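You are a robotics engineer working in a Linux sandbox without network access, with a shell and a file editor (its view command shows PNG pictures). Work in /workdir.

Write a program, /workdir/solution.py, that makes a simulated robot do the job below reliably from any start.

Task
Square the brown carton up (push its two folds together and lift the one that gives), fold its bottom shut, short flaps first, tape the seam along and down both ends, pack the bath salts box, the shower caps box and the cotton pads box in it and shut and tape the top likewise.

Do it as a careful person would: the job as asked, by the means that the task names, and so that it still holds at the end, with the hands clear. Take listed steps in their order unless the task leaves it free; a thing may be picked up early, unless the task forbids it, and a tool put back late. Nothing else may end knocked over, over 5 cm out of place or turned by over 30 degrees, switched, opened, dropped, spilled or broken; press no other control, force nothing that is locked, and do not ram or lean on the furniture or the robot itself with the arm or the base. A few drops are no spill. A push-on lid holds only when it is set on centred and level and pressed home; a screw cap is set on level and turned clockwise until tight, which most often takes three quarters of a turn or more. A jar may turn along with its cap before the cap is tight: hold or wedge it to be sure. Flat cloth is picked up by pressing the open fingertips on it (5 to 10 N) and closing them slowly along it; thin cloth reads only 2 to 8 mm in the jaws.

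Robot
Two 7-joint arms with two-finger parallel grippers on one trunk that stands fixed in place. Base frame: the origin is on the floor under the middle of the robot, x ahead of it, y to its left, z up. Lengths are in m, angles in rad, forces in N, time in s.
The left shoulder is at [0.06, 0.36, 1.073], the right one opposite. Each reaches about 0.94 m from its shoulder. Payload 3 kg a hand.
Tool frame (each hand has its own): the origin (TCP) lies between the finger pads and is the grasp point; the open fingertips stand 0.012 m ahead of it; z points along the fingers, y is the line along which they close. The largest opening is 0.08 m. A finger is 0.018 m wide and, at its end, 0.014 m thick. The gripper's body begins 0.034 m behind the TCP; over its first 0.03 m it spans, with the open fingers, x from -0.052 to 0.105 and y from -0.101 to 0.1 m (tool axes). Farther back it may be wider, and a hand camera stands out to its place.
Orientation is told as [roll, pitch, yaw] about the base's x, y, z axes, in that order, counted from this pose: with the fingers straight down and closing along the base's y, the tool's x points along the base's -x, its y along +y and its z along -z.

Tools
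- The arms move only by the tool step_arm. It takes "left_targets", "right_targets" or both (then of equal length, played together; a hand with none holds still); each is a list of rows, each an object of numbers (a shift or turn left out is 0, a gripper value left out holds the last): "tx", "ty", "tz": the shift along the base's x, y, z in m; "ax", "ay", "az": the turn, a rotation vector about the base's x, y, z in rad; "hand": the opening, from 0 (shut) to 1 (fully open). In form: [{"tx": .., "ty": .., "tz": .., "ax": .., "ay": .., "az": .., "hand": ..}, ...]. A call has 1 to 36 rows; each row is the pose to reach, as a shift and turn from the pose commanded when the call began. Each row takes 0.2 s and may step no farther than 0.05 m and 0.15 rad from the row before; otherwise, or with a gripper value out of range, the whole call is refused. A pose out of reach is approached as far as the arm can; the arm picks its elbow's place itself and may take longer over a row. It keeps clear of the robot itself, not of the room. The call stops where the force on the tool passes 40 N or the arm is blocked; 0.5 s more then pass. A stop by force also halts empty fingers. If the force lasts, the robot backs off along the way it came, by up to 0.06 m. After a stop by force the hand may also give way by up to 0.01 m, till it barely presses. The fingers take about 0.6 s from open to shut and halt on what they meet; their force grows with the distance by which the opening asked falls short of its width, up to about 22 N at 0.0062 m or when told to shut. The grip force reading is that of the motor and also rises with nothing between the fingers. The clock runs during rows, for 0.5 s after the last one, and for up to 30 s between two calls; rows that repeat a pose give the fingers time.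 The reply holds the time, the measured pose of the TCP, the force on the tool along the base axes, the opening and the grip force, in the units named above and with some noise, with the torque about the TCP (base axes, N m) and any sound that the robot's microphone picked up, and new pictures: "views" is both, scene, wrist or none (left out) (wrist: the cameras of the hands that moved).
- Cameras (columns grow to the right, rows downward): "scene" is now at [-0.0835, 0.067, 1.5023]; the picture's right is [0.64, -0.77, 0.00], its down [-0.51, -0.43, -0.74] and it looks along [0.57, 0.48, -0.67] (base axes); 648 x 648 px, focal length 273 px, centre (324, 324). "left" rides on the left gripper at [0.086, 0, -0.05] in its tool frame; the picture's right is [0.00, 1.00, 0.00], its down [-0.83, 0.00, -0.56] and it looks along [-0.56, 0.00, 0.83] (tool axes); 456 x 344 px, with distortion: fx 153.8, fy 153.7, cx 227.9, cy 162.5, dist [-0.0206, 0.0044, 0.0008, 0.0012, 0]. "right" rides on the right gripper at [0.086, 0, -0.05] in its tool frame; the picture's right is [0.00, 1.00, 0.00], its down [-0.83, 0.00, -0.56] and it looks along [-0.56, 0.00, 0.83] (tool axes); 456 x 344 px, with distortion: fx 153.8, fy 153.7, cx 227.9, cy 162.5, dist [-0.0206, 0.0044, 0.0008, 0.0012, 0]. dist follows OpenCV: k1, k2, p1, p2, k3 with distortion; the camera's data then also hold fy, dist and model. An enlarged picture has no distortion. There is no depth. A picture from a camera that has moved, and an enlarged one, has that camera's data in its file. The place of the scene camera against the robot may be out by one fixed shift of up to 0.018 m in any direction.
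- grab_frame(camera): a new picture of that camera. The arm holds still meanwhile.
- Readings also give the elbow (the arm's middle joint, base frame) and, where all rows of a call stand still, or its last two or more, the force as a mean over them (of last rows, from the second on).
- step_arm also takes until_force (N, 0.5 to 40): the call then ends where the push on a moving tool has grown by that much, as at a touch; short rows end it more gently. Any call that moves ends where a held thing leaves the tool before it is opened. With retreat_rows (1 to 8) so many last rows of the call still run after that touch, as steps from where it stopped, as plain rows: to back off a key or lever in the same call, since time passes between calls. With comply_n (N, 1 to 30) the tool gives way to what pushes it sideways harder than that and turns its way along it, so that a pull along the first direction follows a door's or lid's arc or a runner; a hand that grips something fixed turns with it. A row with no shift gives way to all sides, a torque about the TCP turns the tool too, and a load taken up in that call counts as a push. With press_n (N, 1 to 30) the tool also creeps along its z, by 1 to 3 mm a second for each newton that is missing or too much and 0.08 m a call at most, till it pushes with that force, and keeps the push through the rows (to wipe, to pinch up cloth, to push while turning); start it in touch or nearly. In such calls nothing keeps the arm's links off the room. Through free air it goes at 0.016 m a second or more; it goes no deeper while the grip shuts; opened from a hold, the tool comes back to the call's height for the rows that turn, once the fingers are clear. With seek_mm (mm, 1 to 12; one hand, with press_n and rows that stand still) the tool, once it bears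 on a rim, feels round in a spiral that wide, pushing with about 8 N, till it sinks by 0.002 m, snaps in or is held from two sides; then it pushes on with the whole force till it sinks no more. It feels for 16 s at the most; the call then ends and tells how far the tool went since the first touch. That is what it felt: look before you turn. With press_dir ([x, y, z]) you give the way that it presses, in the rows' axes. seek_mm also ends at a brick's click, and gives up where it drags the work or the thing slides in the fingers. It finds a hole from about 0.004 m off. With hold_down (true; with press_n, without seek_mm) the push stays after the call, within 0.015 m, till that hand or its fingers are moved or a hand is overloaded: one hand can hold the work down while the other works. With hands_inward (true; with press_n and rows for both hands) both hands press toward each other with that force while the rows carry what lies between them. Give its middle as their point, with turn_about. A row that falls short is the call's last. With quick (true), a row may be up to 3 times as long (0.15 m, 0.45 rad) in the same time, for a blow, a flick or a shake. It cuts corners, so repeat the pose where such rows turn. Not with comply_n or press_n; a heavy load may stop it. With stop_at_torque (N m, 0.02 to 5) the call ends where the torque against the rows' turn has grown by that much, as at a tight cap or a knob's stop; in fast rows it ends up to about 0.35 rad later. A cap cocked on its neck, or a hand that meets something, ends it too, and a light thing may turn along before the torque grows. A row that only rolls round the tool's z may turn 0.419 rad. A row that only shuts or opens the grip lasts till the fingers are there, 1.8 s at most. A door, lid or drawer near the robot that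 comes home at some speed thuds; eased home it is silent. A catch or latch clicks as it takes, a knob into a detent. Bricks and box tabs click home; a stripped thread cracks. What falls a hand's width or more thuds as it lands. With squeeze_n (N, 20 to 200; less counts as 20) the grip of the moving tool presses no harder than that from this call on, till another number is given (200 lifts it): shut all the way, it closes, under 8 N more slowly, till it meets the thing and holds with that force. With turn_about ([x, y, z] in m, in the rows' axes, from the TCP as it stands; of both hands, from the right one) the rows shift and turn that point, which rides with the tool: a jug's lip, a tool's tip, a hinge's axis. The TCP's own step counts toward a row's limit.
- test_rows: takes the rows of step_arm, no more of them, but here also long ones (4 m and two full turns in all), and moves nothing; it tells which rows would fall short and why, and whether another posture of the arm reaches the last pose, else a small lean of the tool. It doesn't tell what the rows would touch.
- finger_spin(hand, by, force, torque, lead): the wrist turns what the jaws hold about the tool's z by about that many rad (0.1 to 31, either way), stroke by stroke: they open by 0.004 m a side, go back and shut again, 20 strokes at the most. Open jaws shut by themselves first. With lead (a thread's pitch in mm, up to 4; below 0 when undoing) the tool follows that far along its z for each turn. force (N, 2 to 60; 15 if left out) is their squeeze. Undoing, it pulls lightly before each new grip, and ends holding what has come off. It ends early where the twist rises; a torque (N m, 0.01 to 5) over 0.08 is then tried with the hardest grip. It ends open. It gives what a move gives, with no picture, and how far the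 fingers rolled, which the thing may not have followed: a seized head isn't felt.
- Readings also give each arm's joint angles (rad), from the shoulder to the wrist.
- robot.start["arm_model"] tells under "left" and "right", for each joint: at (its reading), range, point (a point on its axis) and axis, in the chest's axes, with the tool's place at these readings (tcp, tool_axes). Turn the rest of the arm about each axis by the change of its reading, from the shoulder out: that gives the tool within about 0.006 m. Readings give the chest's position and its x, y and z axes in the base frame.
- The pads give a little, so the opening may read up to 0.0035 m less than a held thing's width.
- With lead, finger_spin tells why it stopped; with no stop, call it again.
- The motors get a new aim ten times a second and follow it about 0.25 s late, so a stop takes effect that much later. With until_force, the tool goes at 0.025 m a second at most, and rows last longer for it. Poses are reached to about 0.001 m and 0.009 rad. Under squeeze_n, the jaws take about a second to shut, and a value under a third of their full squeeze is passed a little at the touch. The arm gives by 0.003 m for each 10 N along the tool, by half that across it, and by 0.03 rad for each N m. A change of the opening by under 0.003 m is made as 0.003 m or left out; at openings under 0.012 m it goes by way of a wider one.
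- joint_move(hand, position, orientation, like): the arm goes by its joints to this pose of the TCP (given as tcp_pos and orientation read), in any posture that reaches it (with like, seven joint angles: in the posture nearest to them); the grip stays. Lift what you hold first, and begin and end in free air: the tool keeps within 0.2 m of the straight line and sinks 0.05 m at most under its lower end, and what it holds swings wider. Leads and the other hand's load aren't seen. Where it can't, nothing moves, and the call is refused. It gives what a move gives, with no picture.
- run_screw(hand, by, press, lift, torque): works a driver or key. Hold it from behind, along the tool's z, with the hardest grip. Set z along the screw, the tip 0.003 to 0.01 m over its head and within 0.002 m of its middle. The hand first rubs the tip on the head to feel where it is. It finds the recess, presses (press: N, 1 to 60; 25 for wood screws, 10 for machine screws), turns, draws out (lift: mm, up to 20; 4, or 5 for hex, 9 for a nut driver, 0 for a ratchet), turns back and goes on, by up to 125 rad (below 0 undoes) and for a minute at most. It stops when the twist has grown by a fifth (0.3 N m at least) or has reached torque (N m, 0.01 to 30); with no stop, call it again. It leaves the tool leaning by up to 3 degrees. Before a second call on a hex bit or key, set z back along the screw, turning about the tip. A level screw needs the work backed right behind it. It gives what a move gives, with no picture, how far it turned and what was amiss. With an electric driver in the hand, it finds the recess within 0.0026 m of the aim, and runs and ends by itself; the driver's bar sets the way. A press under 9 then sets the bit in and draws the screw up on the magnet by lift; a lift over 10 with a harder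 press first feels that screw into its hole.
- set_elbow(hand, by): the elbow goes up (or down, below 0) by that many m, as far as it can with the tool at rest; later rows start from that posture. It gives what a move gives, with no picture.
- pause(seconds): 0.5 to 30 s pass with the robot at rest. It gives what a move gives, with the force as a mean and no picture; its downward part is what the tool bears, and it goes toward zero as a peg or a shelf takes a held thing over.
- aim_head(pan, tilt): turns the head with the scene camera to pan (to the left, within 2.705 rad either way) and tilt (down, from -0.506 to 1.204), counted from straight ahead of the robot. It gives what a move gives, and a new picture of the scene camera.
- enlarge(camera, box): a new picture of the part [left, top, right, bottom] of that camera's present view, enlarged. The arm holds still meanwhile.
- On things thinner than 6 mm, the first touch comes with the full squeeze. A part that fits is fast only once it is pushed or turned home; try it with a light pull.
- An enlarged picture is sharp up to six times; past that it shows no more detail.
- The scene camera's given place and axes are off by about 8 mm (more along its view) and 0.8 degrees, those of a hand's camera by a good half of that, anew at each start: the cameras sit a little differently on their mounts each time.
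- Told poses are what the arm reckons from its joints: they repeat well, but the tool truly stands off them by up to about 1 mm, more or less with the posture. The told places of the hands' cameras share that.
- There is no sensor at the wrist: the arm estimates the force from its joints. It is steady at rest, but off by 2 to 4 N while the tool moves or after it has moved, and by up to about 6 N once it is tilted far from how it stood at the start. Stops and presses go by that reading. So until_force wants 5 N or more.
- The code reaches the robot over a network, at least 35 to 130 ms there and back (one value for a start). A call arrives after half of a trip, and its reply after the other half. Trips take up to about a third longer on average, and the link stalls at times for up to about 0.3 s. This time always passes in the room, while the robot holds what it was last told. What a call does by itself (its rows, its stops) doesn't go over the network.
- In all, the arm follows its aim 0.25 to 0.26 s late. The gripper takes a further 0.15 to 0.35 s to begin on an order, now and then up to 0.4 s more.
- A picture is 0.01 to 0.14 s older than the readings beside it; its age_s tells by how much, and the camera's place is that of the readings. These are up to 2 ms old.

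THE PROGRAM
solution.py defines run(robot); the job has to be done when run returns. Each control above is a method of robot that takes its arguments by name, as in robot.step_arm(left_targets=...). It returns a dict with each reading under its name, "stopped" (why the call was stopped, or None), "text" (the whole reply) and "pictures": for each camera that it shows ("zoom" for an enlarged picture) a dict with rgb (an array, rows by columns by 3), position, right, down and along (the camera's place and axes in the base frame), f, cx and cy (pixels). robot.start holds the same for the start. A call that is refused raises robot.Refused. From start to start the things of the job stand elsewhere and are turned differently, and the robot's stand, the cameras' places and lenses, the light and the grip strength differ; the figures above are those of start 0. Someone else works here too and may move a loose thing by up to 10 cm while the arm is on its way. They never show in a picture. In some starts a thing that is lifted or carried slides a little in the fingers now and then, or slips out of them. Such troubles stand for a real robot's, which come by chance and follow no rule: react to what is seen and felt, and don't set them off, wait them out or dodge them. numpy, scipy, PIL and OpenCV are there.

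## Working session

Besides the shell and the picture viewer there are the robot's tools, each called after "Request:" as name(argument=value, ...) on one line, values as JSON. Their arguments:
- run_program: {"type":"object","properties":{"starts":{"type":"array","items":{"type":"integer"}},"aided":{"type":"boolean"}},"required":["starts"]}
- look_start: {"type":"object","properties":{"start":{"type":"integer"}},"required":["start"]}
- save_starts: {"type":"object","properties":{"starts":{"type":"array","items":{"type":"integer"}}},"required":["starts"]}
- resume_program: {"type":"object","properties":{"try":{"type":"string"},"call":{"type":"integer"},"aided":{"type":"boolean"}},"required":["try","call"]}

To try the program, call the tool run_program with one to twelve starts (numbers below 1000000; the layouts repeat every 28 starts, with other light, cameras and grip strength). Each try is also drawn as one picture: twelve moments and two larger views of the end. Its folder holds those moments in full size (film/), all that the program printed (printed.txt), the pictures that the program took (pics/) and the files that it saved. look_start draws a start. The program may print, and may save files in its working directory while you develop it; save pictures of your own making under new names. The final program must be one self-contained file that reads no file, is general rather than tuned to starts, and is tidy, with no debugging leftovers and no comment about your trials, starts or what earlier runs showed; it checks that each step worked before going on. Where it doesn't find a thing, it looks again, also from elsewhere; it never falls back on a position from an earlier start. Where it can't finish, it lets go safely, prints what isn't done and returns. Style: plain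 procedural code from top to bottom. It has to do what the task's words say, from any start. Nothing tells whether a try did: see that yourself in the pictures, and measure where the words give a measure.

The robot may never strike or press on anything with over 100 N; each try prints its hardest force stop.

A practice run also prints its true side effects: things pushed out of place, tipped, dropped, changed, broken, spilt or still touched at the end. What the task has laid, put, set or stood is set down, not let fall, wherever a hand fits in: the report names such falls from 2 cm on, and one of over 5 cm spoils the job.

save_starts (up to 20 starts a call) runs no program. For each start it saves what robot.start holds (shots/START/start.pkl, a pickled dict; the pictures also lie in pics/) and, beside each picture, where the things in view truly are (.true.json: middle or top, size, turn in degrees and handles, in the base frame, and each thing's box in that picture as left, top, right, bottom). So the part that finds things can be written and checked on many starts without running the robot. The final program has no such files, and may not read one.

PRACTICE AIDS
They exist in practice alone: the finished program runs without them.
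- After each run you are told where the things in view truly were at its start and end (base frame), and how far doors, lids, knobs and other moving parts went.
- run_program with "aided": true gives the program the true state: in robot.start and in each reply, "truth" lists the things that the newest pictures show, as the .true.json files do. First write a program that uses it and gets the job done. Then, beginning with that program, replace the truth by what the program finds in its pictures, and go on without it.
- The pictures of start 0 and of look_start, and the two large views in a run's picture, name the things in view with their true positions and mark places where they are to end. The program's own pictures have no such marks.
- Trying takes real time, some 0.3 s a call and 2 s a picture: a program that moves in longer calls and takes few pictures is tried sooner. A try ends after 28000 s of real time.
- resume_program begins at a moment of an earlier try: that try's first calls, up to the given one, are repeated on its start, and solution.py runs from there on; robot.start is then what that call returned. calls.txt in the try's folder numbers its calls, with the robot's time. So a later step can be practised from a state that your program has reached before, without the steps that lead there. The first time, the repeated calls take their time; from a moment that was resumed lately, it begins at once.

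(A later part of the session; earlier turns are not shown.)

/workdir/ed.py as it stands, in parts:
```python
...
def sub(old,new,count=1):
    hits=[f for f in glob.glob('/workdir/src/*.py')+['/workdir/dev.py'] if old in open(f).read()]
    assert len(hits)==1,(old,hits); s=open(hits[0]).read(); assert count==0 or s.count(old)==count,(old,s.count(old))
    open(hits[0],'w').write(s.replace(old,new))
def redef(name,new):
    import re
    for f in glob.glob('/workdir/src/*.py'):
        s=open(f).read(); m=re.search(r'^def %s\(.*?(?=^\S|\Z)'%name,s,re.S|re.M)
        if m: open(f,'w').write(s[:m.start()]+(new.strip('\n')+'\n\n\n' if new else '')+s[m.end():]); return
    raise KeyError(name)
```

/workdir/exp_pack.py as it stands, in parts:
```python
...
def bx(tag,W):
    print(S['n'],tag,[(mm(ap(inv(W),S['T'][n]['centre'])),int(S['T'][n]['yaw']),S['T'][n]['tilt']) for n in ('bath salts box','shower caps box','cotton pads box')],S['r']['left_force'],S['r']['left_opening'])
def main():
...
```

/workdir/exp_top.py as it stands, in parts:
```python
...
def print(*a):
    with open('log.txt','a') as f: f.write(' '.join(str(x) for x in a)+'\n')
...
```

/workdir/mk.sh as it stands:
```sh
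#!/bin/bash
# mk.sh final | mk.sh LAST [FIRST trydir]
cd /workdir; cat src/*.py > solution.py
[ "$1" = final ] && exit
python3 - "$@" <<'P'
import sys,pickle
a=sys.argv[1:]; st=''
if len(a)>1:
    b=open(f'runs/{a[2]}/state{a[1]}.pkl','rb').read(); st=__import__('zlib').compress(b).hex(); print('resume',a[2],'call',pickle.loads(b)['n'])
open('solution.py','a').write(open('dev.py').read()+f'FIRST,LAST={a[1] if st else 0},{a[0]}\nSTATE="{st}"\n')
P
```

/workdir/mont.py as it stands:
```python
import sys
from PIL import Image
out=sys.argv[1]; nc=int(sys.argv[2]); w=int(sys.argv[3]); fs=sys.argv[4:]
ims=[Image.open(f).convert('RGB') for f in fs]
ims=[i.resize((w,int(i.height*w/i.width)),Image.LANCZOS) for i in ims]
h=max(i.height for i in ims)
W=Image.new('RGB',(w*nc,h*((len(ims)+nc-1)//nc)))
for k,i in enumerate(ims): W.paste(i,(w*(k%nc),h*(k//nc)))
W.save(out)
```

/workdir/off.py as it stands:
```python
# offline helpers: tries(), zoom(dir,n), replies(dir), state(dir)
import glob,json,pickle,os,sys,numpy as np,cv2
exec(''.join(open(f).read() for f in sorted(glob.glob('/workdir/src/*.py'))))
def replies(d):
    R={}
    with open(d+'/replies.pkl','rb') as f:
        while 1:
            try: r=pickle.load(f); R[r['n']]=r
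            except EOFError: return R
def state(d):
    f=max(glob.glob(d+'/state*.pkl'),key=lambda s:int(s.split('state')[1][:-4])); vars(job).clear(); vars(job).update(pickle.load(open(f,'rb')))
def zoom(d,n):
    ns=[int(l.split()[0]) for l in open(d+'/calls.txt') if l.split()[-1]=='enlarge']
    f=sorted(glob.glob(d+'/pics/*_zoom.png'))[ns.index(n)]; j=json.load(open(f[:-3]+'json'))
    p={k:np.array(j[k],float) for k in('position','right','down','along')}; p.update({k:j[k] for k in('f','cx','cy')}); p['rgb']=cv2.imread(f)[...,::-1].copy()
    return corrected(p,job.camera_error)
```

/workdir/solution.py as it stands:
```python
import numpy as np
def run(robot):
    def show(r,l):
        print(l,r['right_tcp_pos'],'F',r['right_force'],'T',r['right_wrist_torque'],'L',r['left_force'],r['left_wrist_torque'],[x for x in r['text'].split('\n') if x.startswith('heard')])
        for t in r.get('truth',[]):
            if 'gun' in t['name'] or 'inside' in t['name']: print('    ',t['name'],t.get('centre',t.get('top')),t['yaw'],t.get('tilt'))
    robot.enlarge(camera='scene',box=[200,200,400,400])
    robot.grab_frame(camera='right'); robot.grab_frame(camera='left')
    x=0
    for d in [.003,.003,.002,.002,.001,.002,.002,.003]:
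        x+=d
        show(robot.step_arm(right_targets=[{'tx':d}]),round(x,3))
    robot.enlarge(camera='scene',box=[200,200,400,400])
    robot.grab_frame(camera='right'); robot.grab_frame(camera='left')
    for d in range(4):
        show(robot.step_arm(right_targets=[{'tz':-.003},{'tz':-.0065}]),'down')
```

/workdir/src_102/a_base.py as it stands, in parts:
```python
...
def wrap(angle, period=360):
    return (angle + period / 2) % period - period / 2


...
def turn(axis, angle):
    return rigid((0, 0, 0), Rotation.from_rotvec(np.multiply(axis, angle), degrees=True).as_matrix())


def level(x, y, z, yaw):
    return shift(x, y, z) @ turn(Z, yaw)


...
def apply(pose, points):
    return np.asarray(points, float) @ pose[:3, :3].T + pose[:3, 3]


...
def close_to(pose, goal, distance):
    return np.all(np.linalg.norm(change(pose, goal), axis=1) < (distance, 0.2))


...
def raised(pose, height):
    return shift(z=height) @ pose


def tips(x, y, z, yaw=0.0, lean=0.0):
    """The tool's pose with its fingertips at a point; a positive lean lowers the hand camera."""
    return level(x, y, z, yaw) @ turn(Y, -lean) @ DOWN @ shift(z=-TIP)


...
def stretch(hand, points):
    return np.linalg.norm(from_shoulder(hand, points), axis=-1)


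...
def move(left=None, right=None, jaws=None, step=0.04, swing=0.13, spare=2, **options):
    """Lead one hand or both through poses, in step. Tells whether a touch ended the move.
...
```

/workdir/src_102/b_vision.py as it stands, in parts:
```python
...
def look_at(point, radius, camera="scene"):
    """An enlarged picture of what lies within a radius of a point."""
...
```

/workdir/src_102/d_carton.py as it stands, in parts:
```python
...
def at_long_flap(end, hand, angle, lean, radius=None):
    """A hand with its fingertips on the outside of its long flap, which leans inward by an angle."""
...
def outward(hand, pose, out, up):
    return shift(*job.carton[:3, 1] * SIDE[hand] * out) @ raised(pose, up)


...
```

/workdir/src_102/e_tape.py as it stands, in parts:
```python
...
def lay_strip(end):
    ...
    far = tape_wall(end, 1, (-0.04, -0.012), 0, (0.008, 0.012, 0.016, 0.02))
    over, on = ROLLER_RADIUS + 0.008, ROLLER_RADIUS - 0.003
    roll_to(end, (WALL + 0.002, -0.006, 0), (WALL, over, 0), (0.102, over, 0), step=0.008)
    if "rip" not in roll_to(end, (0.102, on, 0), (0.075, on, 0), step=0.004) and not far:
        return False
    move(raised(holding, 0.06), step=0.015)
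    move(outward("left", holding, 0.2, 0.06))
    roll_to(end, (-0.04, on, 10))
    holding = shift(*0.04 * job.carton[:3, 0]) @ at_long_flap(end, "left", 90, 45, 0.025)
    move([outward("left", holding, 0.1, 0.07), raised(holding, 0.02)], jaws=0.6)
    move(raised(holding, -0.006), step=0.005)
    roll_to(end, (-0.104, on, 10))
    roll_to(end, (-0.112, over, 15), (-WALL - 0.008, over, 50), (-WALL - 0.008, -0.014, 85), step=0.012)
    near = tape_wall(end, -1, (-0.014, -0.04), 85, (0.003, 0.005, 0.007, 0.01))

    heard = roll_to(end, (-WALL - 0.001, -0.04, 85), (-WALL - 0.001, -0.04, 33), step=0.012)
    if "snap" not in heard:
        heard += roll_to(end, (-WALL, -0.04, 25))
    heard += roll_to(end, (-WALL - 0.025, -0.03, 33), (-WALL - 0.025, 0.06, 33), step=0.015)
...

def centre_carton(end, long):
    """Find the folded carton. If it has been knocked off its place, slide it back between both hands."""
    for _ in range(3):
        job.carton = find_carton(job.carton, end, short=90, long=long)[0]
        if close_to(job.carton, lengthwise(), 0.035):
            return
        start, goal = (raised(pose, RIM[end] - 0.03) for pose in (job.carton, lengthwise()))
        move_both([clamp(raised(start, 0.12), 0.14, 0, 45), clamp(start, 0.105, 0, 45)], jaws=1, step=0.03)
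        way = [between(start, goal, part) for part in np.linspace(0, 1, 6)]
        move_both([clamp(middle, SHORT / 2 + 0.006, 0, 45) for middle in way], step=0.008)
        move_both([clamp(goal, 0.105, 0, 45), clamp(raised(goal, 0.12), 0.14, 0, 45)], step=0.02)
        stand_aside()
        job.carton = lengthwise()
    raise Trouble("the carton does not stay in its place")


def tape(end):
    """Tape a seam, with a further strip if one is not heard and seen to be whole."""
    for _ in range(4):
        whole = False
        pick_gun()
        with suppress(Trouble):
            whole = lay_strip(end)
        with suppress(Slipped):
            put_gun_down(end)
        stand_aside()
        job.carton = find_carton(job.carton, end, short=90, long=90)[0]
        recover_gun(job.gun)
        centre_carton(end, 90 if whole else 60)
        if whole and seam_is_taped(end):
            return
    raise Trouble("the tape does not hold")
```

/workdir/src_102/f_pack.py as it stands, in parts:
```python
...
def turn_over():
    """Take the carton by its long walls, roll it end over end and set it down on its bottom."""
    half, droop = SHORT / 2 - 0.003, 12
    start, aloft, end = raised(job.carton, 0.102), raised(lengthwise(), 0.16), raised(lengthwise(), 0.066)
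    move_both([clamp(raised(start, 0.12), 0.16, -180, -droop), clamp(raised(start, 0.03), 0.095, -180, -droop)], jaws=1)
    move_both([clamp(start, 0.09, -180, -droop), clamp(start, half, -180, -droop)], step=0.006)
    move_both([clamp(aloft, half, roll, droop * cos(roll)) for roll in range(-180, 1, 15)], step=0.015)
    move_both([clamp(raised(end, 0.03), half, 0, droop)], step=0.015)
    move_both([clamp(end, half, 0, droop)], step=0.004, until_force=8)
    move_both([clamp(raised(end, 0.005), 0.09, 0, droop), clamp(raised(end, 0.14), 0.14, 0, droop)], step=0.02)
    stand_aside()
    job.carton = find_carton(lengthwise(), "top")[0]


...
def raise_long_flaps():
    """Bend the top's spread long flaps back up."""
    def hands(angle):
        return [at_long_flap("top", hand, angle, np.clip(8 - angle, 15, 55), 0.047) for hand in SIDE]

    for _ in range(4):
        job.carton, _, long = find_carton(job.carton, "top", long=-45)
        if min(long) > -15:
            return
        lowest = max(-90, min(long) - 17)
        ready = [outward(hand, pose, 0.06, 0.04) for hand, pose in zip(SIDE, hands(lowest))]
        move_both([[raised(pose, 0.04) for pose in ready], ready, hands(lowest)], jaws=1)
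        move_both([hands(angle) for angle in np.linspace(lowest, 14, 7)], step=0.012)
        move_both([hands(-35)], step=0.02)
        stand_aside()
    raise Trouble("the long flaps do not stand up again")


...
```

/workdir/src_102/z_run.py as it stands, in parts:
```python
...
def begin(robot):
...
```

```bash
cd /workdir && grep -n "centre_carton" src/*.py && python3 - <<'E'
from ed import *
redef('lengthwise','''def overreach(carton):
    """How far the taping arm's wrist would have to leave its easy range at the two ends of a carton."""
    far, near = stretch("right", apply(carton, [(0.16, -0.21, 0), (-0.29, -0.21, 0)]))
    return max(0, far - 0.765) + max(0, 0.29 - near)


def lengthwise():
    """The carton's pose with its seam running away, turned so that the taping arm reaches both ends."""
    return min((job.spot @ turn(Z, yaw) for yaw in sorted(range(-25, 26), key=abs)), key=overreach)
''')
sub('''at_long_flap(end, "left", 90, 45, 0.025)
    move([outward("left", holding, 0.1, 0.07), raised(holding, 0.02)], jaws=0.6)
    move(raised(holding, -0.006), step=0.005)''','''at_long_flap(end, "left", 90, 45, 0.032)
    move([outward("left", holding, 0.1, 0.07), raised(holding, 0.02)], jaws=0.6)
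    move(raised(holding, -0.009), step=0.005)''')
sub('''def centre_carton(end, long):''','''def centre_carton(end, taped):''')
sub('''short=90, long=long)[0]
        if close_to(job.carton, lengthwise(), 0.035):''','''short=90, long=90 if taped else 60)[0]
        in_reach = overreach(job.carton) < overreach(lengthwise()) + 0.015
        if close_to(job.carton, lengthwise(), 0.035) and (taped or in_reach):''')
sub('centre_carton(end, 90 if whole else 60)','centre_carton(end, whole)')
sub('''    for _ in range(4):
        whole = False''','''    for _ in range(5):
        whole = False''')
E
grep -n "centre_carton" src/*.py; ./mk.sh final; python3 lint.py; cat src/f_pack.py src/z_run.py; cat tp.py rec.sh; ./mk.sh 9
```

```text
src/e_tape.py:243:def centre_carton(end, long):
src/e_tape.py:271:        centre_carton(end, 90 if whole else 60)
src/e_tape.py:243:def centre_carton(end, taped):
src/e_tape.py:272:        centre_carton(end, whole)
unused set()
undefined set()
long []
1495 lines
# ---------------------------------------------------------------- packing

def turn_over():
    """Take the carton by its long walls, roll it end over end and set it down on its bottom."""
    half, droop = SHORT / 2 - 0.003, 12
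    start, aloft, end = raised(job.carton, 0.102), raised(lengthwise(), 0.16), raised(lengthwise(), 0.066)
    move_both([clamp(raised(start, 0.12), 0.16, -180, -droop), clamp(raised(start, 0.03), 0.095, -180, -droop)], jaws=1)
    move_both([clamp(start, 0.09, -180, -droop), clamp(start, half, -180, -droop)], step=0.006)
    move_both([clamp(aloft, half, roll, droop * cos(roll)) for roll in range(-180, 1, 15)], step=0.015)
    move_both([clamp(raised(end, 0.03), half, 0, droop)], step=0.015)
    move_both([clamp(end, half, 0, droop)], step=0.004, until_force=8)
    move_both([clamp(raised(end, 0.005), 0.09, 0, droop), clamp(raised(end, 0.14), 0.14, 0, droop)], step=0.02)
    stand_aside()
    job.carton = find_carton(lengthwise(), "top")[0]


def spread_long_flaps():
    """Bend the top's long flaps outward, where the hand can press them down as it reaches in."""
    def hands(out, z):
        return [job.carton @ tips(0, side * out, RIM["top"] + z, -90 * side, 25) for side in (1, -1)]

    move_both([hands(0.09, 0.13), hands(0.06, 0.1)], jaws=1)
    move_both([hands(0.046, 0.075), hands(0.046, 0.055)], step=0.02)
    move_both([hands(0.072 + 0.055 * sin(angle) - 0.01 * cos(angle), 0.055 * cos(angle) + 0.006 * sin(angle))
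               for angle in range(0, 91, 10)], step=0.012)
    call("pause", seconds=1)
    move_both([hands(0.13, 0.1)], step=0.02)
    stand_aside()


def raise_long_flaps():
    """Bend the top's spread long flaps back up."""
    def hands(angle):
        return [at_long_flap("top", hand, angle, np.clip(8 - angle, 15, 55), 0.047) for hand in SIDE]

    for _ in range(4):
        job.carton, _, long = find_carton(job.carton, "top", long=-45)
        if min(long) > -15:
            return
        lowest = max(-90, min(long) - 17)
        ready = [outward(hand, pose, 0.06, 0.04) for hand, pose in zip(SIDE, hands(lowest))]
        move_both([[raised(pose, 0.04) for pose in ready], ready, hands(lowest)], jaws=1)
        move_both([hands(angle) for angle in np.linspace(lowest, 14, 7)], step=0.012)
        move_both([hands(-35)], step=0.02)
        stand_aside()
    raise Trouble("the long flaps do not stand up again")


def place_inside(name, end, height):
    """Where in the carton the left hand's camera sees a box at a height, or None."""
    point, fullness = spot_colour(name, (*BOXES[name][:2], 2 * height), "left")
    place = apply(inverse(end), point)[:2]
    return place if fullness > 0.15 and np.all(np.abs(place) < (LONG / 2, SHORT / 2)) else None


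def get_ready_for(name):
    """See to it that a box lies clear of the carton and that the long flaps are spread."""
    for _ in range(8):
        job.carton, _, long = find_carton(job.carton, "top", long=-25)
        job.boxes[name] = box = find_box(name, job.boxes[name])
        ahead, left, _ = apply(inverse(job.carton), box[:3, 3])
        place = parking_place(job.carton, others(name), 0.09, (ahead, left))
        if left < 0.24 and stretch("left", box[:3, 3]) < REACH + 0.01 and place is not None:
            if left < 0.171:
                raise_long_flaps()
            drag_clear("left", box[:3, 3] + BOXES[name][2] * Z, place)
            job.boxes[name] = None
        elif max(long) > -25:
            spread_long_flaps()
        else:
            return
    raise Trouble(f"the {name} and the carton are not ready for packing")


def put_in(name, yaw, depth, height, place=(0.051, 0)):
    """Set a box into the far (yaw 0) or near (yaw -180) end, and tell where it then lies.

    It is held `depth` down its sides, and the fingertips go down to `height`, as far as the hand fits in.
    """
    offset = 0.01
    for _ in range(8):
        get_ready_for(name)
        end, seen = job.carton @ turn(Z, yaw), None
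        beside = job.carton @ tips(0, 0.2, 0.22, yaw / 2)
        above, inside = (end @ shift(*place) @ tips(-offset, 0, z) for z in (0.22, height))
        with suppress(Slipped):
            if pick_box(name, depth, offset):
                move([raised(job.aim["left"], 0.06), beside, above], step=0.03)
                move(raised(inside, 0.05), step=0.015)
                move(inside, step=0.006)
        if (inverse(job.carton) @ measured("left"))[1, 3] < 0.15:
            set_jaws("left", (BOXES[name][1] + 0.012) / JAWS)
            move([above, above], step=0.02)
            seen = place_inside(name, end, height)
            move(beside)
        stand_aside(["left"])
        if seen is not None:
            del job.boxes[name]
            return seen
    raise Trouble(f"the {name} cannot be put in")


def pack():
    """Stack two boxes in the far end and set the tallest into the near end."""
    first = put_in("bath salts box", 0, 0.011, 0.056)
    put_in("shower caps box", 0, 0.016, 0.076, np.clip(first + (0.01, 0), (0.02, -0.018), (0.051, 0.018)))
    put_in("cotton pads box", -180, 0.014, 0.056)
    raise_long_flaps()


STEPS = [
    ("calibrate the scene camera", calibrate_camera),
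    ("feel the table", feel_table),
    ("choose a work spot", choose_spot),
    ("move the boxes aside", make_room),
    ("bring the tape gun within reach", fetch_gun),
    ("slide the flat carton to the spot", centre_blank),
    ("square the carton up", square_up),
    ("stand it bottom up", stand_up),
    ("fold the bottom shut", shut, "bottom"),
    ("tape the bottom", tape, "bottom"),
    ("turn the carton over", turn_over),
    ("pack the three boxes", pack),
    ("fold the top shut", shut, "top"),
    ("tape the top", tape, "top"),
    ("leave the tape gun where it was", return_gun),
]


def begin(robot):
    vars(job).clear()
    job.robot, job.reading, job.heard = robot, robot.start, ""
    job.aim = {hand: measured(hand) for hand in SIDE}
    job.camera_error, job.overview, job.table_tint = np.zeros(6), {}, {}
    job.table = 0.74                        # a common table height, good until it has been felt
    job.gun_home = None


def let_go():
    """Lower what the hands still carry until it stands, open them and take them clear."""
    take_bearings(SIDE)
    clamping = all(abs(job.aim[hand][2, 2]) < 0.3 for hand in SIDE)
    if loaded := [hand for hand in SIDE if clamping or gripping(hand)]:
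        height = min(job.aim[hand][2, 3] for hand in loaded) - job.table - (0.06 if clamping else 0.025)
        with suppress(Trouble):
            move(**{hand: raised(job.aim[hand], -height) for hand in loaded}, step=0.005, until_force=8)
    with suppress(Trouble):
        move_both([[job.aim[hand] for hand in SIDE]], jaws=1)
        move_both([[job.aim[hand] @ shift(z=-0.05) for hand in SIDE]], step=0.02)
    with suppress(Trouble):
        clear_view()


def run(robot):
    begin(robot)
    for number, (_, step, *arguments) in enumerate(STEPS):
        try:
            step(*arguments)
        except Trouble as trouble:
            let_go()
            print(f"Given up: {trouble}. Not done: {'; '.join(rest[0] for rest in STEPS[number:])}.")
            return
    print("The carton is packed, and taped at the bottom and the top.")
# tape report: for each roll_to call: roller pos rel. true carton, force along seam, sounds
import sys,re,pickle,glob
exec(''.join(open(f).read() for f in sorted(glob.glob('/workdir/src/*.py'))))
for d in sys.argv[1:]:
    R={}
    with open(d+'/replies.pkl','rb') as f:
        try:
            while 1: r=pickle.load(f); R[r['n']]=r
        except EOFError: pass
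    H={int(m[1]):m[2] for m in re.finditer(r'\[(\d+)\] heard: (.*)',open(d+'/log.txt').read())}
    out=''; last=-99
    for l in open(d+'/trace.txt'):
        if 'roll_to' not in l: continue
        n=int(l.split()[0]); r=R[n]; T=r['truth']; job.reading=r
        c=(np.array(T['brown carton']['centre'])+T['back wall']['centre'])/2; a=T['back bottom flap']['axis']; W=level(*c,wrap(np.degrees(np.arctan2(a[1],a[0])),180))
        p=apply(inverse(W)@measured('right')@inverse(GUN_GRASP),ROLLER)*1000; f=force('right')@W[:3,:3]
        if n>last+20: out+='\n'+d[-7:]+' '; f0=f
        last=n; out+='%d,%d[%.0f,%.0f]%s '%(p[0],p[2]-50,f[0]-f0[0],f[2]-f0[2],H.get(n,'').replace('rip','R').replace('snap','S').replace(', ',''))
    print(out[1:])
#!/bin/bash
# rec.sh try step end : dev build that starts with the gun recovery
./mk.sh $2 $2 $1
cat >> solution.py <<P
def _rec():
    stand_aside(); job.gun_home=job.gun; job.carton=find_carton(job.carton,"$3",short=90,long=90)[0]; recover_gun(job.gun); centre_carton("$3",60); tape("$3")
STEPS[$2]=("recover",_rec)
P
```

```bash
cd /workdir && sed -i 's/centre_carton("$3",60)/centre_carton("$3",False)/' rec.sh && ./mk.sh 14
```

```text
(no output)
```

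Request:
run_program(starts=[118,117,119,104], aided=true)

```text
start 118: the program ran to its end; ended at 707 s after 347 calls; force stops 0; side effects: none; picture: runs/107_start118/film.png
truly, at the start (base frame, m): brown carton middle [0.694, 0.019, 0.739], turned -92.0 degrees; bath salts box middle [0.562, 0.199, 0.762], turned 38.0 degrees; brown carton inside top [0.651, 0.02, 0.81], turned -92.0 degrees; shower caps box middle [0.512, 0.308, 0.753], turned -162.0 degrees; cotton pads box middle [0.621, 0.327, 0.764], turned -157.0 degrees; brown carton back bottom flap middle [0.605, -0.119, 0.747], turned to 0.0 degrees (shut 90.0, open 0.0); brown carton back wall middle [0.689, -0.121, 0.747], turned to 178.0 degrees (shut 90.0, open 0.0); brown carton front bottom flap middle [0.61, 0.021, 0.739], turned to 0.0 degrees (shut 90.0, open 0.0); brown carton left bottom flap middle [0.615, 0.056, 0.745], turned to 0.0 degrees (shut 90.0, open 0.0); red tape gun middle [0.699, -0.334, 0.766], turned 11.0 degrees; brown carton back top flap middle [0.773, -0.124, 0.747], turned to 0.0 degrees (shut 90.0, open 0.0); brown carton left wall middle [0.695, 0.054, 0.745], turned to 2.0 degrees (shut 90.0, open 0.0)
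truly, at the end (base frame, m): brown carton middle [0.629, 0.008, 0.787], turned -179.0 degrees; bath salts box middle [0.678, 0.078, 0.769], turned 2.0 degrees; shower caps box middle [0.676, 0.088, 0.81], turned -180.0 degrees; cotton pads box middle [0.578, 0.076, 0.771], turned 1.0 degrees; red tape gun middle [0.698, -0.331, 0.766], turned 11.0 degrees; brown carton back top flap middle [0.621, 0.116, 0.835], turned to 90.3 degrees (shut 90.0, open 0.0); brown carton front top flap middle [0.629, 0.044, 0.835], turned to 90.3 degrees (shut 90.0, open 0.0)
truly, parts that move: brown carton back bottom flap turns from 90 (shut) to 0 (open) degrees: 0 at the start, 0 to 90.5 on the way, 90 at the end; brown carton back wall turns from 90 (shut) to 0 (open) degrees: 178 at the start, 47.3 to 178 on the way, 92.7 at the end; brown carton front bottom flap turns from 90 (shut) to 0 (open) degrees: 0 at the start, -0.4 to 90.4 on the way, 90 at the end; brown carton left bottom flap turns from 90 (shut) to 0 (open) degrees: 0 at the start, 0 to 154.7 on the way, 89.7 at the end; brown carton back top flap turns from 90 (shut) to 0 (open) degrees: 0 at the start, -88.9 to 90.3 on the way, 90.3 at the end; brown carton left wall turns from 90 (shut) to 0 (open) degrees: 2 at the start, 2 to 132.7 on the way, 87.3 at the end; brown carton left top flap turns from 90 (shut) to 0 (open) degrees: 0 at the start, 0 to 93.3 on the way, 90 at the end; brown carton front top flap turns from 90 (shut) to 0 (open) degrees: 0 at the start, -68.1 to 90.3 on the way, 90.3 at the end

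start 117: the program ran to its end; ended at 747 s after 357 calls; force stops 0; side effects: none; picture: runs/107_start117/film.png
truly, at the start (base frame, m): bath salts box middle [0.8, -0.072, 0.774], turned -89.0 degrees; brown carton inside top [0.542, -0.243, 0.822], turned -103.0 degrees; shower caps box middle [0.667, -0.117, 0.765], turned 165.0 degrees; cotton pads box middle [0.704, 0.034, 0.776], turned 29.0 degrees; brown carton back bottom flap middle [0.47, -0.369, 0.759], turned to 0.0 degrees (shut 90.0, open 0.0); brown carton back wall middle [0.551, -0.389, 0.759], turned to 178.0 degrees (shut 90.0, open 0.0); brown carton front bottom flap middle [0.502, -0.233, 0.75], turned to 0.0 degrees (shut 90.0, open 0.0); brown carton left bottom flap middle [0.513, -0.2, 0.757], turned to 0.0 degrees (shut 90.0, open 0.0); brown carton back top flap middle [0.633, -0.408, 0.759], turned to 0.0 degrees (shut 90.0, open 0.0); brown carton left wall middle [0.591, -0.218, 0.757], turned to 2.0 degrees (shut 90.0, open 0.0); brown carton left top flap middle [0.669, -0.236, 0.757], turned to 0.0 degrees (shut 90.0, open 0.0)
truly, at the end (base frame, m): brown carton middle [0.609, -0.062, 0.798], turned 4.0 degrees; bath salts box middle [0.668, -0.132, 0.781], turned 4.0 degrees; shower caps box middle [0.667, -0.126, 0.822], turned -176.0 degrees; cotton pads box middle [0.569, -0.14, 0.783], turned -175.0 degrees; brown carton front top flap middle [0.612, -0.098, 0.846], turned to 90.3 degrees (shut 90.0, open 0.0)
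truly, parts that move: brown carton back bottom flap turns from 90 (shut) to 0 (open) degrees: 0 at the start, 0 to 90.4 on the way, 90 at the end; brown carton back wall turns from 90 (shut) to 0 (open) degrees: 178 at the start, 46.4 to 178 on the way, 91.4 at the end; brown carton front bottom flap turns from 90 (shut) to 0 (open) degrees: 0 at the start, -0.3 to 90.5 on the way, 90 at the end; brown carton left bottom flap turns from 90 (shut) to 0 (open) degrees: 0 at the start, 0 to 152.5 on the way, 89.7 at the end; brown carton back top flap turns from 90 (shut) to 0 (open) degrees: 0 at the start, -88.4 to 90.3 on the way, 90.3 at the end; brown carton left wall turns from 90 (shut) to 0 (open) degrees: 2 at the start, 2 to 133.6 on the way, 88.6 at the end; brown carton left top flap turns from 90 (shut) to 0 (open) degrees: 0 at the start, 0 to 116.5 on the way, 90 at the end; brown carton front top flap turns from 90 (shut) to 0 (open) degrees: 0 at the start, -64.6 to 90.3 on the way, 90.3 at the end

start 119: the program ran to its end; ended at 747 s after 357 calls; force stops 0; side effects: none; picture: runs/107_start119/film.png
truly, at the start (base frame, m): brown carton middle [0.651, -0.204, 0.749], turned -128.0 degrees; bath salts box middle [0.763, 0.105, 0.772], turned -169.0 degrees; brown carton inside top [0.618, -0.178, 0.821], turned -128.0 degrees; shower caps box middle [0.54, 0.036, 0.763], turned -78.0 degrees; cotton pads box middle [0.686, -0.025, 0.774], turned -30.0 degrees; brown carton back wall middle [0.564, -0.314, 0.758], turned to 178.0 degrees (shut 90.0, open 0.0); brown carton back top flap middle [0.63, -0.366, 0.758], turned to 0.0 degrees (shut 90.0, open 0.0); brown carton back bottom flap middle [0.499, -0.262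, 0.758], turned to 0.0 degrees (shut 90.0, open 0.0); brown carton front top flap middle [0.717, -0.257, 0.749], turned to 0.0 degrees (shut 90.0, open 0.0); brown carton left wall middle [0.673, -0.177, 0.755], turned to 2.0 degrees (shut 90.0, open 0.0); brown carton left top flap middle [0.736, -0.227, 0.755], turned to 0.0 degrees (shut 90.0, open 0.0); brown carton front bottom flap middle [0.586, -0.152, 0.749], turned to 0.0 degrees (shut 90.0, open 0.0); red tape gun middle [0.727, -0.582, 0.776], turned 7.0 degrees; brown carton left bottom flap middle [0.611, -0.127, 0.755], turned to 0.0 degrees (shut 90.0, open 0.0)
truly, at the end (base frame, m): brown carton middle [0.632, -0.069, 0.797], turned 179.0 degrees; bath salts box middle [0.682, -0.001, 0.779], turned 179.0 degrees; shower caps box middle [0.68, -0.006, 0.82], turned -1.0 degrees; cotton pads box middle [0.582, -0.002, 0.781], turned -179.0 degrees; brown carton back top flap middle [0.627, 0.038, 0.845], turned to 90.3 degrees (shut 90.0, open 0.0); brown carton back wall middle [0.628, 0.074, 0.797], turned to 92.7 degrees (shut 90.0, open 0.0); brown carton front top flap middle [0.633, -0.034, 0.845], turned to 90.3 degrees (shut 90.0, open 0.0)
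truly, parts that move: brown carton back wall turns from 90 (shut) to 0 (open) degrees: 178 at the start, 47 to 178 on the way, 92.7 at the end; brown carton back top flap turns from 90 (shut) to 0 (open) degrees: 0 at the start, -88 to 90.3 on the way, 90.3 at the end; brown carton back bottom flap turns from 90 (shut) to 0 (open) degrees: 0 at the start, 0 to 90.5 on the way, 90 at the end; brown carton front top flap turns from 90 (shut) to 0 (open) degrees: 0 at the start, -67.7 to 90.3 on the way, 90.3 at the end; brown carton left wall turns from 90 (shut) to 0 (open) degrees: 2 at the start, 2 to 133 on the way, 87.3 at the end; brown carton left top flap turns from 90 (shut) to 0 (open) degrees: 0 at the start, 0 to 93.1 on the way, 90 at the end; brown carton front bottom flap turns from 90 (shut) to 0 (open) degrees: 0 at the start, -0.6 to 90.4 on the way, 90 at the end; brown carton left bottom flap turns from 90 (shut) to 0 (open) degrees: 0 at the start, 0 to 150.7 on the way, 89.7 at the end

start 104: the program ran to its end; ended at 792 s after 372 calls; force stops 0; side effects: none; picture: runs/107_start104/film.png
truly, at the start (base frame, m): brown carton middle [0.709, -0.12, 0.751], turned -96.0 degrees; bath salts box middle [0.674, 0.093, 0.774], turned -123.0 degrees; brown carton inside top [0.667, -0.116, 0.823], turned -96.0 degrees; shower caps box middle [0.708, 0.252, 0.765], turned 159.0 degrees; cotton pads box middle [0.86, 0.141, 0.776], turned 135.0 degrees; brown carton back bottom flap middle [0.612, -0.251, 0.76], turned to 0.0 degrees (shut 90.0, open 0.0); brown carton back wall middle [0.695, -0.26, 0.76], turned to 178.0 degrees (shut 90.0, open 0.0); brown carton back top flap middle [0.779, -0.268, 0.76],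 turned to 0.0 degrees (shut 90.0, open 0.0); brown carton front bottom flap middle [0.626, -0.112, 0.751], turned to 0.0 degrees (shut 90.0, open 0.0); brown carton left bottom flap middle [0.633, -0.078, 0.758], turned to 0.0 degrees (shut 90.0, open 0.0); brown carton left wall middle [0.713, -0.086, 0.758], turned to 2.0 degrees (shut 90.0, open 0.0); brown carton front top flap middle [0.793, -0.129, 0.751], turned to 0.0 degrees (shut 90.0, open 0.0); brown carton left top flap middle [0.792, -0.093, 0.758], turned to 0.0 degrees (shut 90.0, open 0.0); red tape gun middle [0.741, -0.507, 0.778], turned 35.0 degrees
truly, at the end (base frame, m): brown carton middle [0.633, -0.07, 0.799], turned -180.0 degrees; shower caps box middle [0.681, -0.003, 0.823], turned 179.0 degrees; cotton pads box middle [0.581, -0.002, 0.784], turned 0.0 degrees; red tape gun middle [0.739, -0.504, 0.778], turned 35.0 degrees; brown carton back top flap middle [0.627, 0.038, 0.847], turned to 90.3 degrees (shut 90.0, open 0.0); brown carton back wall middle [0.627, 0.074, 0.799], turned to 92.8 degrees (shut 90.0, open 0.0); brown carton front top flap middle [0.633, -0.034, 0.847], turned to 90.3 degrees (shut 90.0, open 0.0)
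truly, parts that move: brown carton back bottom flap turns from 90 (shut) to 0 (open) degrees: 0 at the start, 0 to 90.5 on the way, 90 at the end; brown carton back wall turns from 90 (shut) to 0 (open) degrees: 178 at the start, 47.2 to 178 on the way, 92.8 at the end; brown carton back top flap turns from 90 (shut) to 0 (open) degrees: 0 at the start, -88.3 to 90.3 on the way, 90.3 at the end; brown carton front bottom flap turns from 90 (shut) to 0 (open) degrees: 0 at the start, -0.4 to 90.4 on the way, 90 at the end; brown carton left bottom flap turns from 90 (shut) to 0 (open) degrees: 0 at the start, 0 to 154.3 on the way, 89.7 at the end; brown carton left wall turns from 90 (shut) to 0 (open) degrees: 2 at the start, 2 to 132.8 on the way, 87.2 at the end; brown carton front top flap turns from 90 (shut) to 0 (open) degrees: 0 at the start, -65.9 to 90.3 on the way, 90.3 at the end; brown carton left top flap turns from 90 (shut) to 0 (open) degrees: 0 at the start, 0 to 93.2 on the way, 90 at the end
```

```bash
cd /workdir && ./mk.sh final && python3 tp.py runs/107_start* | cut -c1-420; cat > near.py <<'E'
# near-wall report: number of roll_to calls, left force, carton drift during each strip
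import sys,re,pickle,glob
exec(open('/workdir/off.py').read())
for d in sys.argv[1:]:
    R=replies(d); groups=[]
    for l in open(d+'/trace.txt'):
        if 'roll_to' not in l: continue
        n=int(l.split()[0])
        if not groups or n>groups[-1][-1]+20: groups.append([])
        groups[-1].append(n)
    def W(n):
        T=R[n]['truth']; c=(np.array(T['brown carton']['centre'])+T['back wall']['centre'])/2; a=T['back bottom flap']['axis']; return np.array([c[0]*1000,c[1]*1000,wrap(np.degrees(np.arctan2(a[1],a[0])),180)])
    print(d[-7:],*['%d calls L%.0f drift %s |'%(len(g),R[g[-1]]['left_force'][2],np.round(W(g[-1])-W(g[0]),0)) for g in groups])
E
python3 near.py runs/107_start* runs/094_start*
```

```text
tart104 129,-37[0,0] 120,-37[5,-1]R 120,-9[4,2]R 102,23[-2,1] 74,15[-1,8]RR -39,15[-1,12]RRRRR -103,15[-2,10]RR -131,-14[-1,1] -124,-16[-8,1]R -124,-41[-5,2]RR -128,-38[-5,2]S -148,62[-1,0] 
tart104 129,-37[0,0] 120,-37[6,-1]R 120,-11[7,-1]R 101,22[-1,0] 74,14[1,7]R -39,14[2,9]RRRR -102,13[1,9]RR -132,-14[-0,-0] -123,-15[-5,1]R -123,-40[-4,2]RR -127,-38[-4,-1]S -147,61[1,-1] 
tart117 129,-37[0,0] 119,-37[5,1]R 118,-10[4,1]R 102,22[1,2] 74,14[0,9]R -39,13[1,8]RRRR -104,13[1,11]RR -132,-14[-2,2] -124,-15[-6,3]R -124,-42[-6,4]RR -127,-38[-5,1]S -148,61[-2,1] 
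tart117 129,-36[0,0] 119,-36[6,0]R 119,-9[6,-0]R 101,24[1,2] 75,15[3,9]R -39,15[3,10]RRRRR -103,15[2,11]RR -132,-14[-0,2] -124,-15[-7,1]R -124,-40[-4,3]RR -128,-39[-4,0]S -147,62[0,1] 
tart118 131,-37[0,0] 120,-37[4,0]R 120,-10[4,-2]R 103,22[1,-1] 75,14[-1,8]RR -38,14[-0,8]RRRR -102,14[0,8]RR -130,-14[-0,0] -123,-15[-8,2]R -122,-40[-4,0]R -126,-39[-6,-2]RS -147,62[-2,-3] 
tart118 129,-38[0,0] 119,-38[4,1]R 119,-11[5,0]RR 101,21[-0,1] 74,14[2,9]R -37,14[2,13]RRRR -102,14[1,12]RR -131,-14[0,3] -123,-15[-7,3]R -123,-42[-7,2]RR -127,-38[-7,3]RS -147,61[0,1] 
tart119 130,-38[0,0] 119,-38[4,-0]R 119,-10[2,0]R 102,22[-1,-0] 75,14[0,7]RR -38,13[1,10]RRR -102,13[-0,9]RR -131,-14[-1,1] -123,-16[-6,1]R -123,-42[-6,1]RR -127,-39[-4,1]S -147,62[-0,1] 
tart119 130,-37[0,0] 119,-37[4,-0]R 119,-10[5,0]RR 103,22[-1,0] 76,14[2,7]R -39,13[2,8]RRRR -101,13[1,10]RR -130,-14[-1,-0] -124,-16[-5,2]R -124,-42[-6,2]RR -127,-38[-5,1]RS -147,61[1,-0] 
tart104 12 calls L17 drift [3. 0. 1.] | 12 calls L20 drift [1. 0. 0.] |
tart117 12 calls L14 drift [ 0. -1.  1.] | 12 calls L16 drift [1. 0. 1.] |
tart118 12 calls L17 drift [ 2. -2.  1.] | 12 calls L21 drift [0. 0. 0.] |
tart119 12 calls L16 drift [ 1. -1.  1.] | 12 calls L16 drift [1. 0. 0.] |
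tart100 14 calls L15 drift [2. 0. 1.] | 15 calls L12 drift [3. 0. 0.] |
start89 1 calls L21 drift [0. 0. 0.] | 14 calls L11 drift [ 6. -4.  2.] | 12 calls L11 drift [1. 0. 0.] |
start90 13 calls L17 drift [ 4. -4.  3.] | 12 calls L18 drift [1. 0. 0.] |
start91 12 calls L13 drift [ 2. -1.  1.] | 12 calls L13 drift [2. 0. 1.] |
start92 12 calls L14 drift [2. 0. 0.] | 12 calls L17 drift [0. 0. 0.] |
start93 13 calls L13 drift [ 3. -5.  2.] | 12 calls L17 drift [0. 0. 0.] |
start94 13 calls L12 drift [ 3. -1.  2.] | 12 calls L12 drift [1. 0. 0.] |
start95 12 calls L14 drift [ 2. -2.  1.] | 12 calls L13 drift [0. 0. 0.] |
start96 12 calls L13 drift [ 2. -2.  2.] | 12 calls L8 drift [0. 0. 0.] |
start97 13 calls L12 drift [ 3. -3.  2.] | 12 calls L13 drift [1. 0. 0.] |
start98 12 calls L13 drift [2. 1. 1.] | 12 calls L14 drift [1. 0. 0.] |
start99 14 calls L11 drift [ 2. -4.  2.] | 12 calls L10 drift [0. 0. 0.] |
```

```bash
cd /workdir && ./mk.sh final && cat > inspect_tail.py <<'E'

def run(robot):
    begin(robot)
    r=robot.grab_frame(camera='scene'); job.overview['scene']={**r['pictures']['scene'],'camera':'scene'}
    T={t['name']:t for t in r['truth']}
    c=T['brown carton']; yaw=c['yaw']; m=np.array(c['centre'])+0.072*np.array([sin(yaw),-cos(yaw),0]); job.table=m[2]-.05
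    W=level(m[0],m[1],job.table,wrap(yaw,180))
    look_at(m,0.17)
    move([W@tips(0,0.2,0.3,-60),W@tips(0.14,0.08,0.22,-130),W@tips(0.135,0.03,0.115,-150)],jaws=1)
    robot.grab_frame(camera='left'); robot.enlarge(camera='left',box=[128,40,328,240])
E
cat inspect_tail.py >> solution.py
```

```text
(no output)
```

Request:
resume_program(try="102_start121", call=345, aided=true)

```text
start 121: the program crashed; ended at 736 s after 3 calls; force stops 2, the hardest at 50 N; side effects: none; picture: runs/108_start121/film.png
truly, at the start (base frame, m): bath salts box middle [0.504, 0.248, 0.771], turned -14.0 degrees; brown carton inside top [0.679, 0.119, 0.819], turned -85.0 degrees; shower caps box middle [0.565, 0.379, 0.762], turned 73.0 degrees; cotton pads box middle [0.725, 0.338, 0.773], turned -99.0 degrees; brown carton back bottom flap middle [0.649, -0.024, 0.756], turned to 0.0 degrees (shut 90.0, open 0.0); brown carton front bottom flap middle [0.637, 0.115, 0.748], turned to 0.0 degrees (shut 90.0, open 0.0); brown carton left bottom flap middle [0.638, 0.151, 0.754], turned to 0.0 degrees (shut 90.0, open 0.0); brown carton back wall middle [0.733, -0.017, 0.756], turned to 178.0 degrees (shut 90.0, open 0.0); brown carton left wall middle [0.718, 0.157, 0.754], turned to 2.0 degrees (shut 90.0, open 0.0); brown carton back top flap middle [0.816, -0.01, 0.756], turned to 0.0 degrees (shut 90.0, open 0.0); red tape gun middle [0.739, -0.3, 0.775], turned 34.0 degrees
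truly, at the end (base frame, m): brown carton middle [0.55, 0.108, 0.796], turned 100.0 degrees; bath salts box middle [0.622, 0.067, 0.778], turned -77.0 degrees; brown carton inside top [0.621, 0.12, 0.754], turned 100.0 degrees; shower caps box middle [0.629, 0.068, 0.819], turned 102.0 degrees; cotton pads box middle [0.599, 0.173, 0.78], turned 98.0 degrees; brown carton left top flap middle [0.638, 0.017, 0.876], turned to -1.4 degrees (shut 90.0, open 0.0); brown carton left wall middle [0.638, 0.018, 0.796], turned to 87.2 degrees (shut 90.0, open 0.0); brown carton back top flap middle [0.688, 0.138, 0.879], turned to 4.1 degrees (shut 90.0, open 0.0); brown carton left bottom flap middle [0.631, 0.053, 0.751], turned to 89.8 degrees (shut 90.0, open 0.0); brown carton back wall middle [0.69, 0.139, 0.796], turned to 92.8 degrees (shut 90.0, open 0.0); brown carton front top flap middle [0.55, 0.108, 0.88], turned to 0.5 degrees (shut 90.0, open 0.0); brown carton back bottom flap middle [0.655, 0.133, 0.748], turned to 90.2 degrees (shut 90.0, open 0.0); brown carton front bottom flap middle [0.585, 0.114, 0.748], turned to 90.2 degrees (shut 90.0, open 0.0); brown carton right top flap middle [0.602, 0.228, 0.876], turned to 1.4 degrees (shut 90.0, open 0.0); brown carton right bottom flap middle [0.61, 0.194, 0.751], turned to 89.9 degrees (shut 90.0, open 0.0); brown carton right wall middle [0.602, 0.229, 0.796], turned to 87.2 degrees (shut 90.0, open 0.0)
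truly, parts that move: brown carton back bottom flap turns from 90 (shut) to 0 (open) degrees: 0 at the start, 0 to 90.5 on the way, 90.2 at the end; brown carton front bottom flap turns from 90 (shut) to 0 (open) degrees: 0 at the start, -0.1 to 90.4 on the way, 90.2 at the end; brown carton left bottom flap turns from 90 (shut) to 0 (open) degrees: 0 at the start, 0 to 153.8 on the way, 89.8 at the end; brown carton back wall turns from 90 (shut) to 0 (open) degrees: 178 at the start, 47.6 to 178 on the way, 92.8 at the end; brown carton left wall turns from 90 (shut) to 0 (open) degrees: 2 at the start, 2 to 132.4 on the way, 87.2 at the end; brown carton back top flap turns from 90 (shut) to 0 (open) degrees: 0 at the start, -89.6 to 21.8 on the way, 4.1 at the end; brown carton left top flap turns from 90 (shut) to 0 (open) degrees: 0 at the start, -2.1 to 2.7 on the way, -1.4 at the end; brown carton right top flap turns from 90 (shut) to 0 (open) degrees: 1.4 at the start, 1.4 to 1.4 on the way, 1.4 at the end
Traceback (most recent call last):
  File "solution.py", line 1503, in run
    move([W@tips(0,0.2,0.3,-60),W@tips(0.14,0.08,0.22,-130),W@tips(0.135,0.03,0.115,-150)],jaws=1)
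    ~~~~^^^^^^^^^^^^^^^^^^^^^^^^^^^^^^^^^^^^^^^^^^^^^^^^^^^^^^^^^^^^^^^^^^^^^^^^^^^^^^^^^^^^^^^^^^
  File "solution.py", line 217, in move
    raise Trouble(why)
<run_path>.Trouble: stopped in row 34 (left hand): the force on the tool passed its limit at 40 N (the readings are from after the stop); the commanded pose is now the measured one
```

```bash
cd /workdir && ls runs/108_start121 runs/108_start121/film; wc -l runs/108_start121/calls.txt; diff <(cut -d' ' -f1-4 runs/108_start121/calls.txt) <(cut -d' ' -f1-4 runs/102_start121/calls.txt) | head -20; sed -n 258,290p runs/102_start121/calls.txt | tr '\n' ';'
```

```text
runs/108_start121:
calls.txt
film
film.png
pics
printed.txt
solution.py

runs/108_start121/film:
00_0s.png
01_27s.png
02_70s.png
03_94s.png
04_123s.png
05_185s.png
06_230s.png
07_328s.png
08_416s.png
09_518s.png
10_716s.png
11_736s.png
348 runs/108_start121/calls.txt
147,348c147,345
< 147 265.5 s step_arm
< 148 267.3 s step_arm
< 149 275.1 s step_arm
< 150 278.0 s step_arm
< 151 278.1 s enlarge
< 152 282.0 s step_arm
< 153 285.0 s step_arm
< 154 287.0 s step_arm
< 155 288.6 s step_arm
< 156 290.4 s step_arm
< 157 290.5 s grab_frame
< 158 292.3 s step_arm
< 159 294.9 s step_arm
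< 160 297.3 s step_arm
< 161 299.9 s step_arm
< 162 301.3 s step_arm
< 163 303.6 s step_arm
< 164 310.6 s step_arm
< 165 315.4 s step_arm
258 520.4 s step_arm;259 522.6 s step_arm;260 524.0 s step_arm;261 528.4 s step_arm;262 529.6 s step_arm;263 530.6 s step_arm;264 534.4 s step_arm;265 534.5 s enlarge;266 537.6 s step_arm;267 540.8 s step_arm;268 551.4 s pause;269 553.2 s step_arm;270 556.2 s step_arm;271 556.3 s enlarge;272 560.4 s step_arm;273 562.6 s step_arm;274 564.0 s step_arm;275 568.4 s step_arm;276 569.5 s step_arm;277 570.5 s step_arm;278 574.2 s step_arm;279 574.2 s enlarge;280 578.2 s step_arm;281 582.0 s step_arm;282 584.0 s step_arm;283 587.8 s step_arm;284 589.2 s step_arm;285 590.4 s step_arm;286 592.4 s step_arm;287 596.1 s step_arm;288 597.6 s step_arm;289 604.1 s pause;290 605.9 s step_arm;
```

Request:
resume_program(try="102_start122", call=349, aided=true)

```text
start 122: the program ran to its end; ended at 724 s after 5 calls; force stops 0; side effects: none; picture: runs/109_start122/film.png
truly, at the start (base frame, m): brown carton middle [0.609, -0.102, 0.732], turned -110.0 degrees; bath salts box middle [0.546, 0.114, 0.755], turned -6.0 degrees; brown carton inside top [0.569, -0.087, 0.804], turned -110.0 degrees; shower caps box middle [0.7, 0.113, 0.746], turned 104.0 degrees; cotton pads box middle [0.467, -0.004, 0.757], turned -143.0 degrees; brown carton back wall middle [0.561, -0.233, 0.741], turned to 178.0 degrees (shut 90.0, open 0.0); brown carton back top flap middle [0.64, -0.262, 0.741], turned to 0.0 degrees (shut 90.0, open 0.0); brown carton back bottom flap middle [0.482, -0.205, 0.741], turned to 0.0 degrees (shut 90.0, open 0.0); red tape gun middle [0.66, -0.456, 0.759], turned 25.0 degrees; brown carton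 front top flap middle [0.687, -0.13, 0.732], turned to 0.0 degrees (shut 90.0, open 0.0); brown carton front bottom flap middle [0.53, -0.073, 0.732], turned to 0.0 degrees (shut 90.0, open 0.0); brown carton left wall middle [0.621, -0.069, 0.738], turned to 2.0 degrees (shut 90.0, open 0.0); brown carton left top flap middle [0.696, -0.096, 0.738], turned to 0.0 degrees (shut 90.0, open 0.0); brown carton left bottom flap middle [0.545, -0.041, 0.738], turned to 0.0 degrees (shut 90.0, open 0.0)
truly, at the end (base frame, m): brown carton middle [0.634, -0.07, 0.78], turned 180.0 degrees; brown carton left top flap middle [0.702, 0.0, 0.824], turned to 90.0 degrees (shut 90.0, open 0.0); brown carton left wall middle [0.738, 0.002, 0.78], turned to 87.2 degrees (shut 90.0, open 0.0); brown carton back top flap middle [0.628, 0.038, 0.828], turned to 90.3 degrees (shut 90.0, open 0.0); brown carton front top flap middle [0.634, -0.034, 0.828], turned to 90.3 degrees (shut 90.0, open 0.0); brown carton back wall middle [0.628, 0.074, 0.78], turned to 92.8 degrees (shut 90.0, open 0.0); brown carton back bottom flap middle [0.628, 0.038, 0.732], turned to 90.0 degrees (shut 90.0, open 0.0); brown carton right top flap middle [0.56, 0.003, 0.824], turned to 90.0 degrees (shut 90.0, open 0.0); brown carton right wall middle [0.524, 0.002, 0.78], turned to 87.2 degrees (shut 90.0, open 0.0); leaflet middle [0.995, -0.166, 0.863], turned -87.0 degrees; red tape gun middle [0.66, -0.451, 0.759], turned 25.0 degrees
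truly, parts that move: brown carton back wall turns from 90 (shut) to 0 (open) degrees: 178 at the start, 46.7 to 178 on the way, 92.8 at the end; brown carton back top flap turns from 90 (shut) to 0 (open) degrees: 0 at the start, -88.8 to 90.3 on the way, 90.3 at the end; brown carton back bottom flap turns from 90 (shut) to 0 (open) degrees: 0 at the start, 0 to 90.5 on the way, 90 at the end; brown carton front top flap turns from 90 (shut) to 0 (open) degrees: 0 at the start, -88.7 to 90.3 on the way, 90.3 at the end; brown carton front bottom flap turns from 90 (shut) to 0 (open) degrees: 0 at the start, 0 to 90.4 on the way, 90 at the end; brown carton left wall turns from 90 (shut) to 0 (open) degrees: 2 at the start, 2 to 133.3 on the way, 87.2 at the end; brown carton left top flap turns from 90 (shut) to 0 (open) degrees: 0 at the start, 0 to 93.1 on the way, 90 at the end; brown carton left bottom flap turns from 90 (shut) to 0 (open) degrees: 0 at the start, 0 to 154.2 on the way, 89.7 at the end
```

```bash
cd /workdir && ./mk.sh final && F=$(ls runs/109_start122/pics/*.png | tail -3) && echo $F && python3 mont.py pics/m.png 3 430 $F && echo ok
```

```text
runs/109_start122/pics/401_zoom.png runs/109_start122/pics/403_left.png runs/109_start122/pics/404_zoom.png
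ok
```

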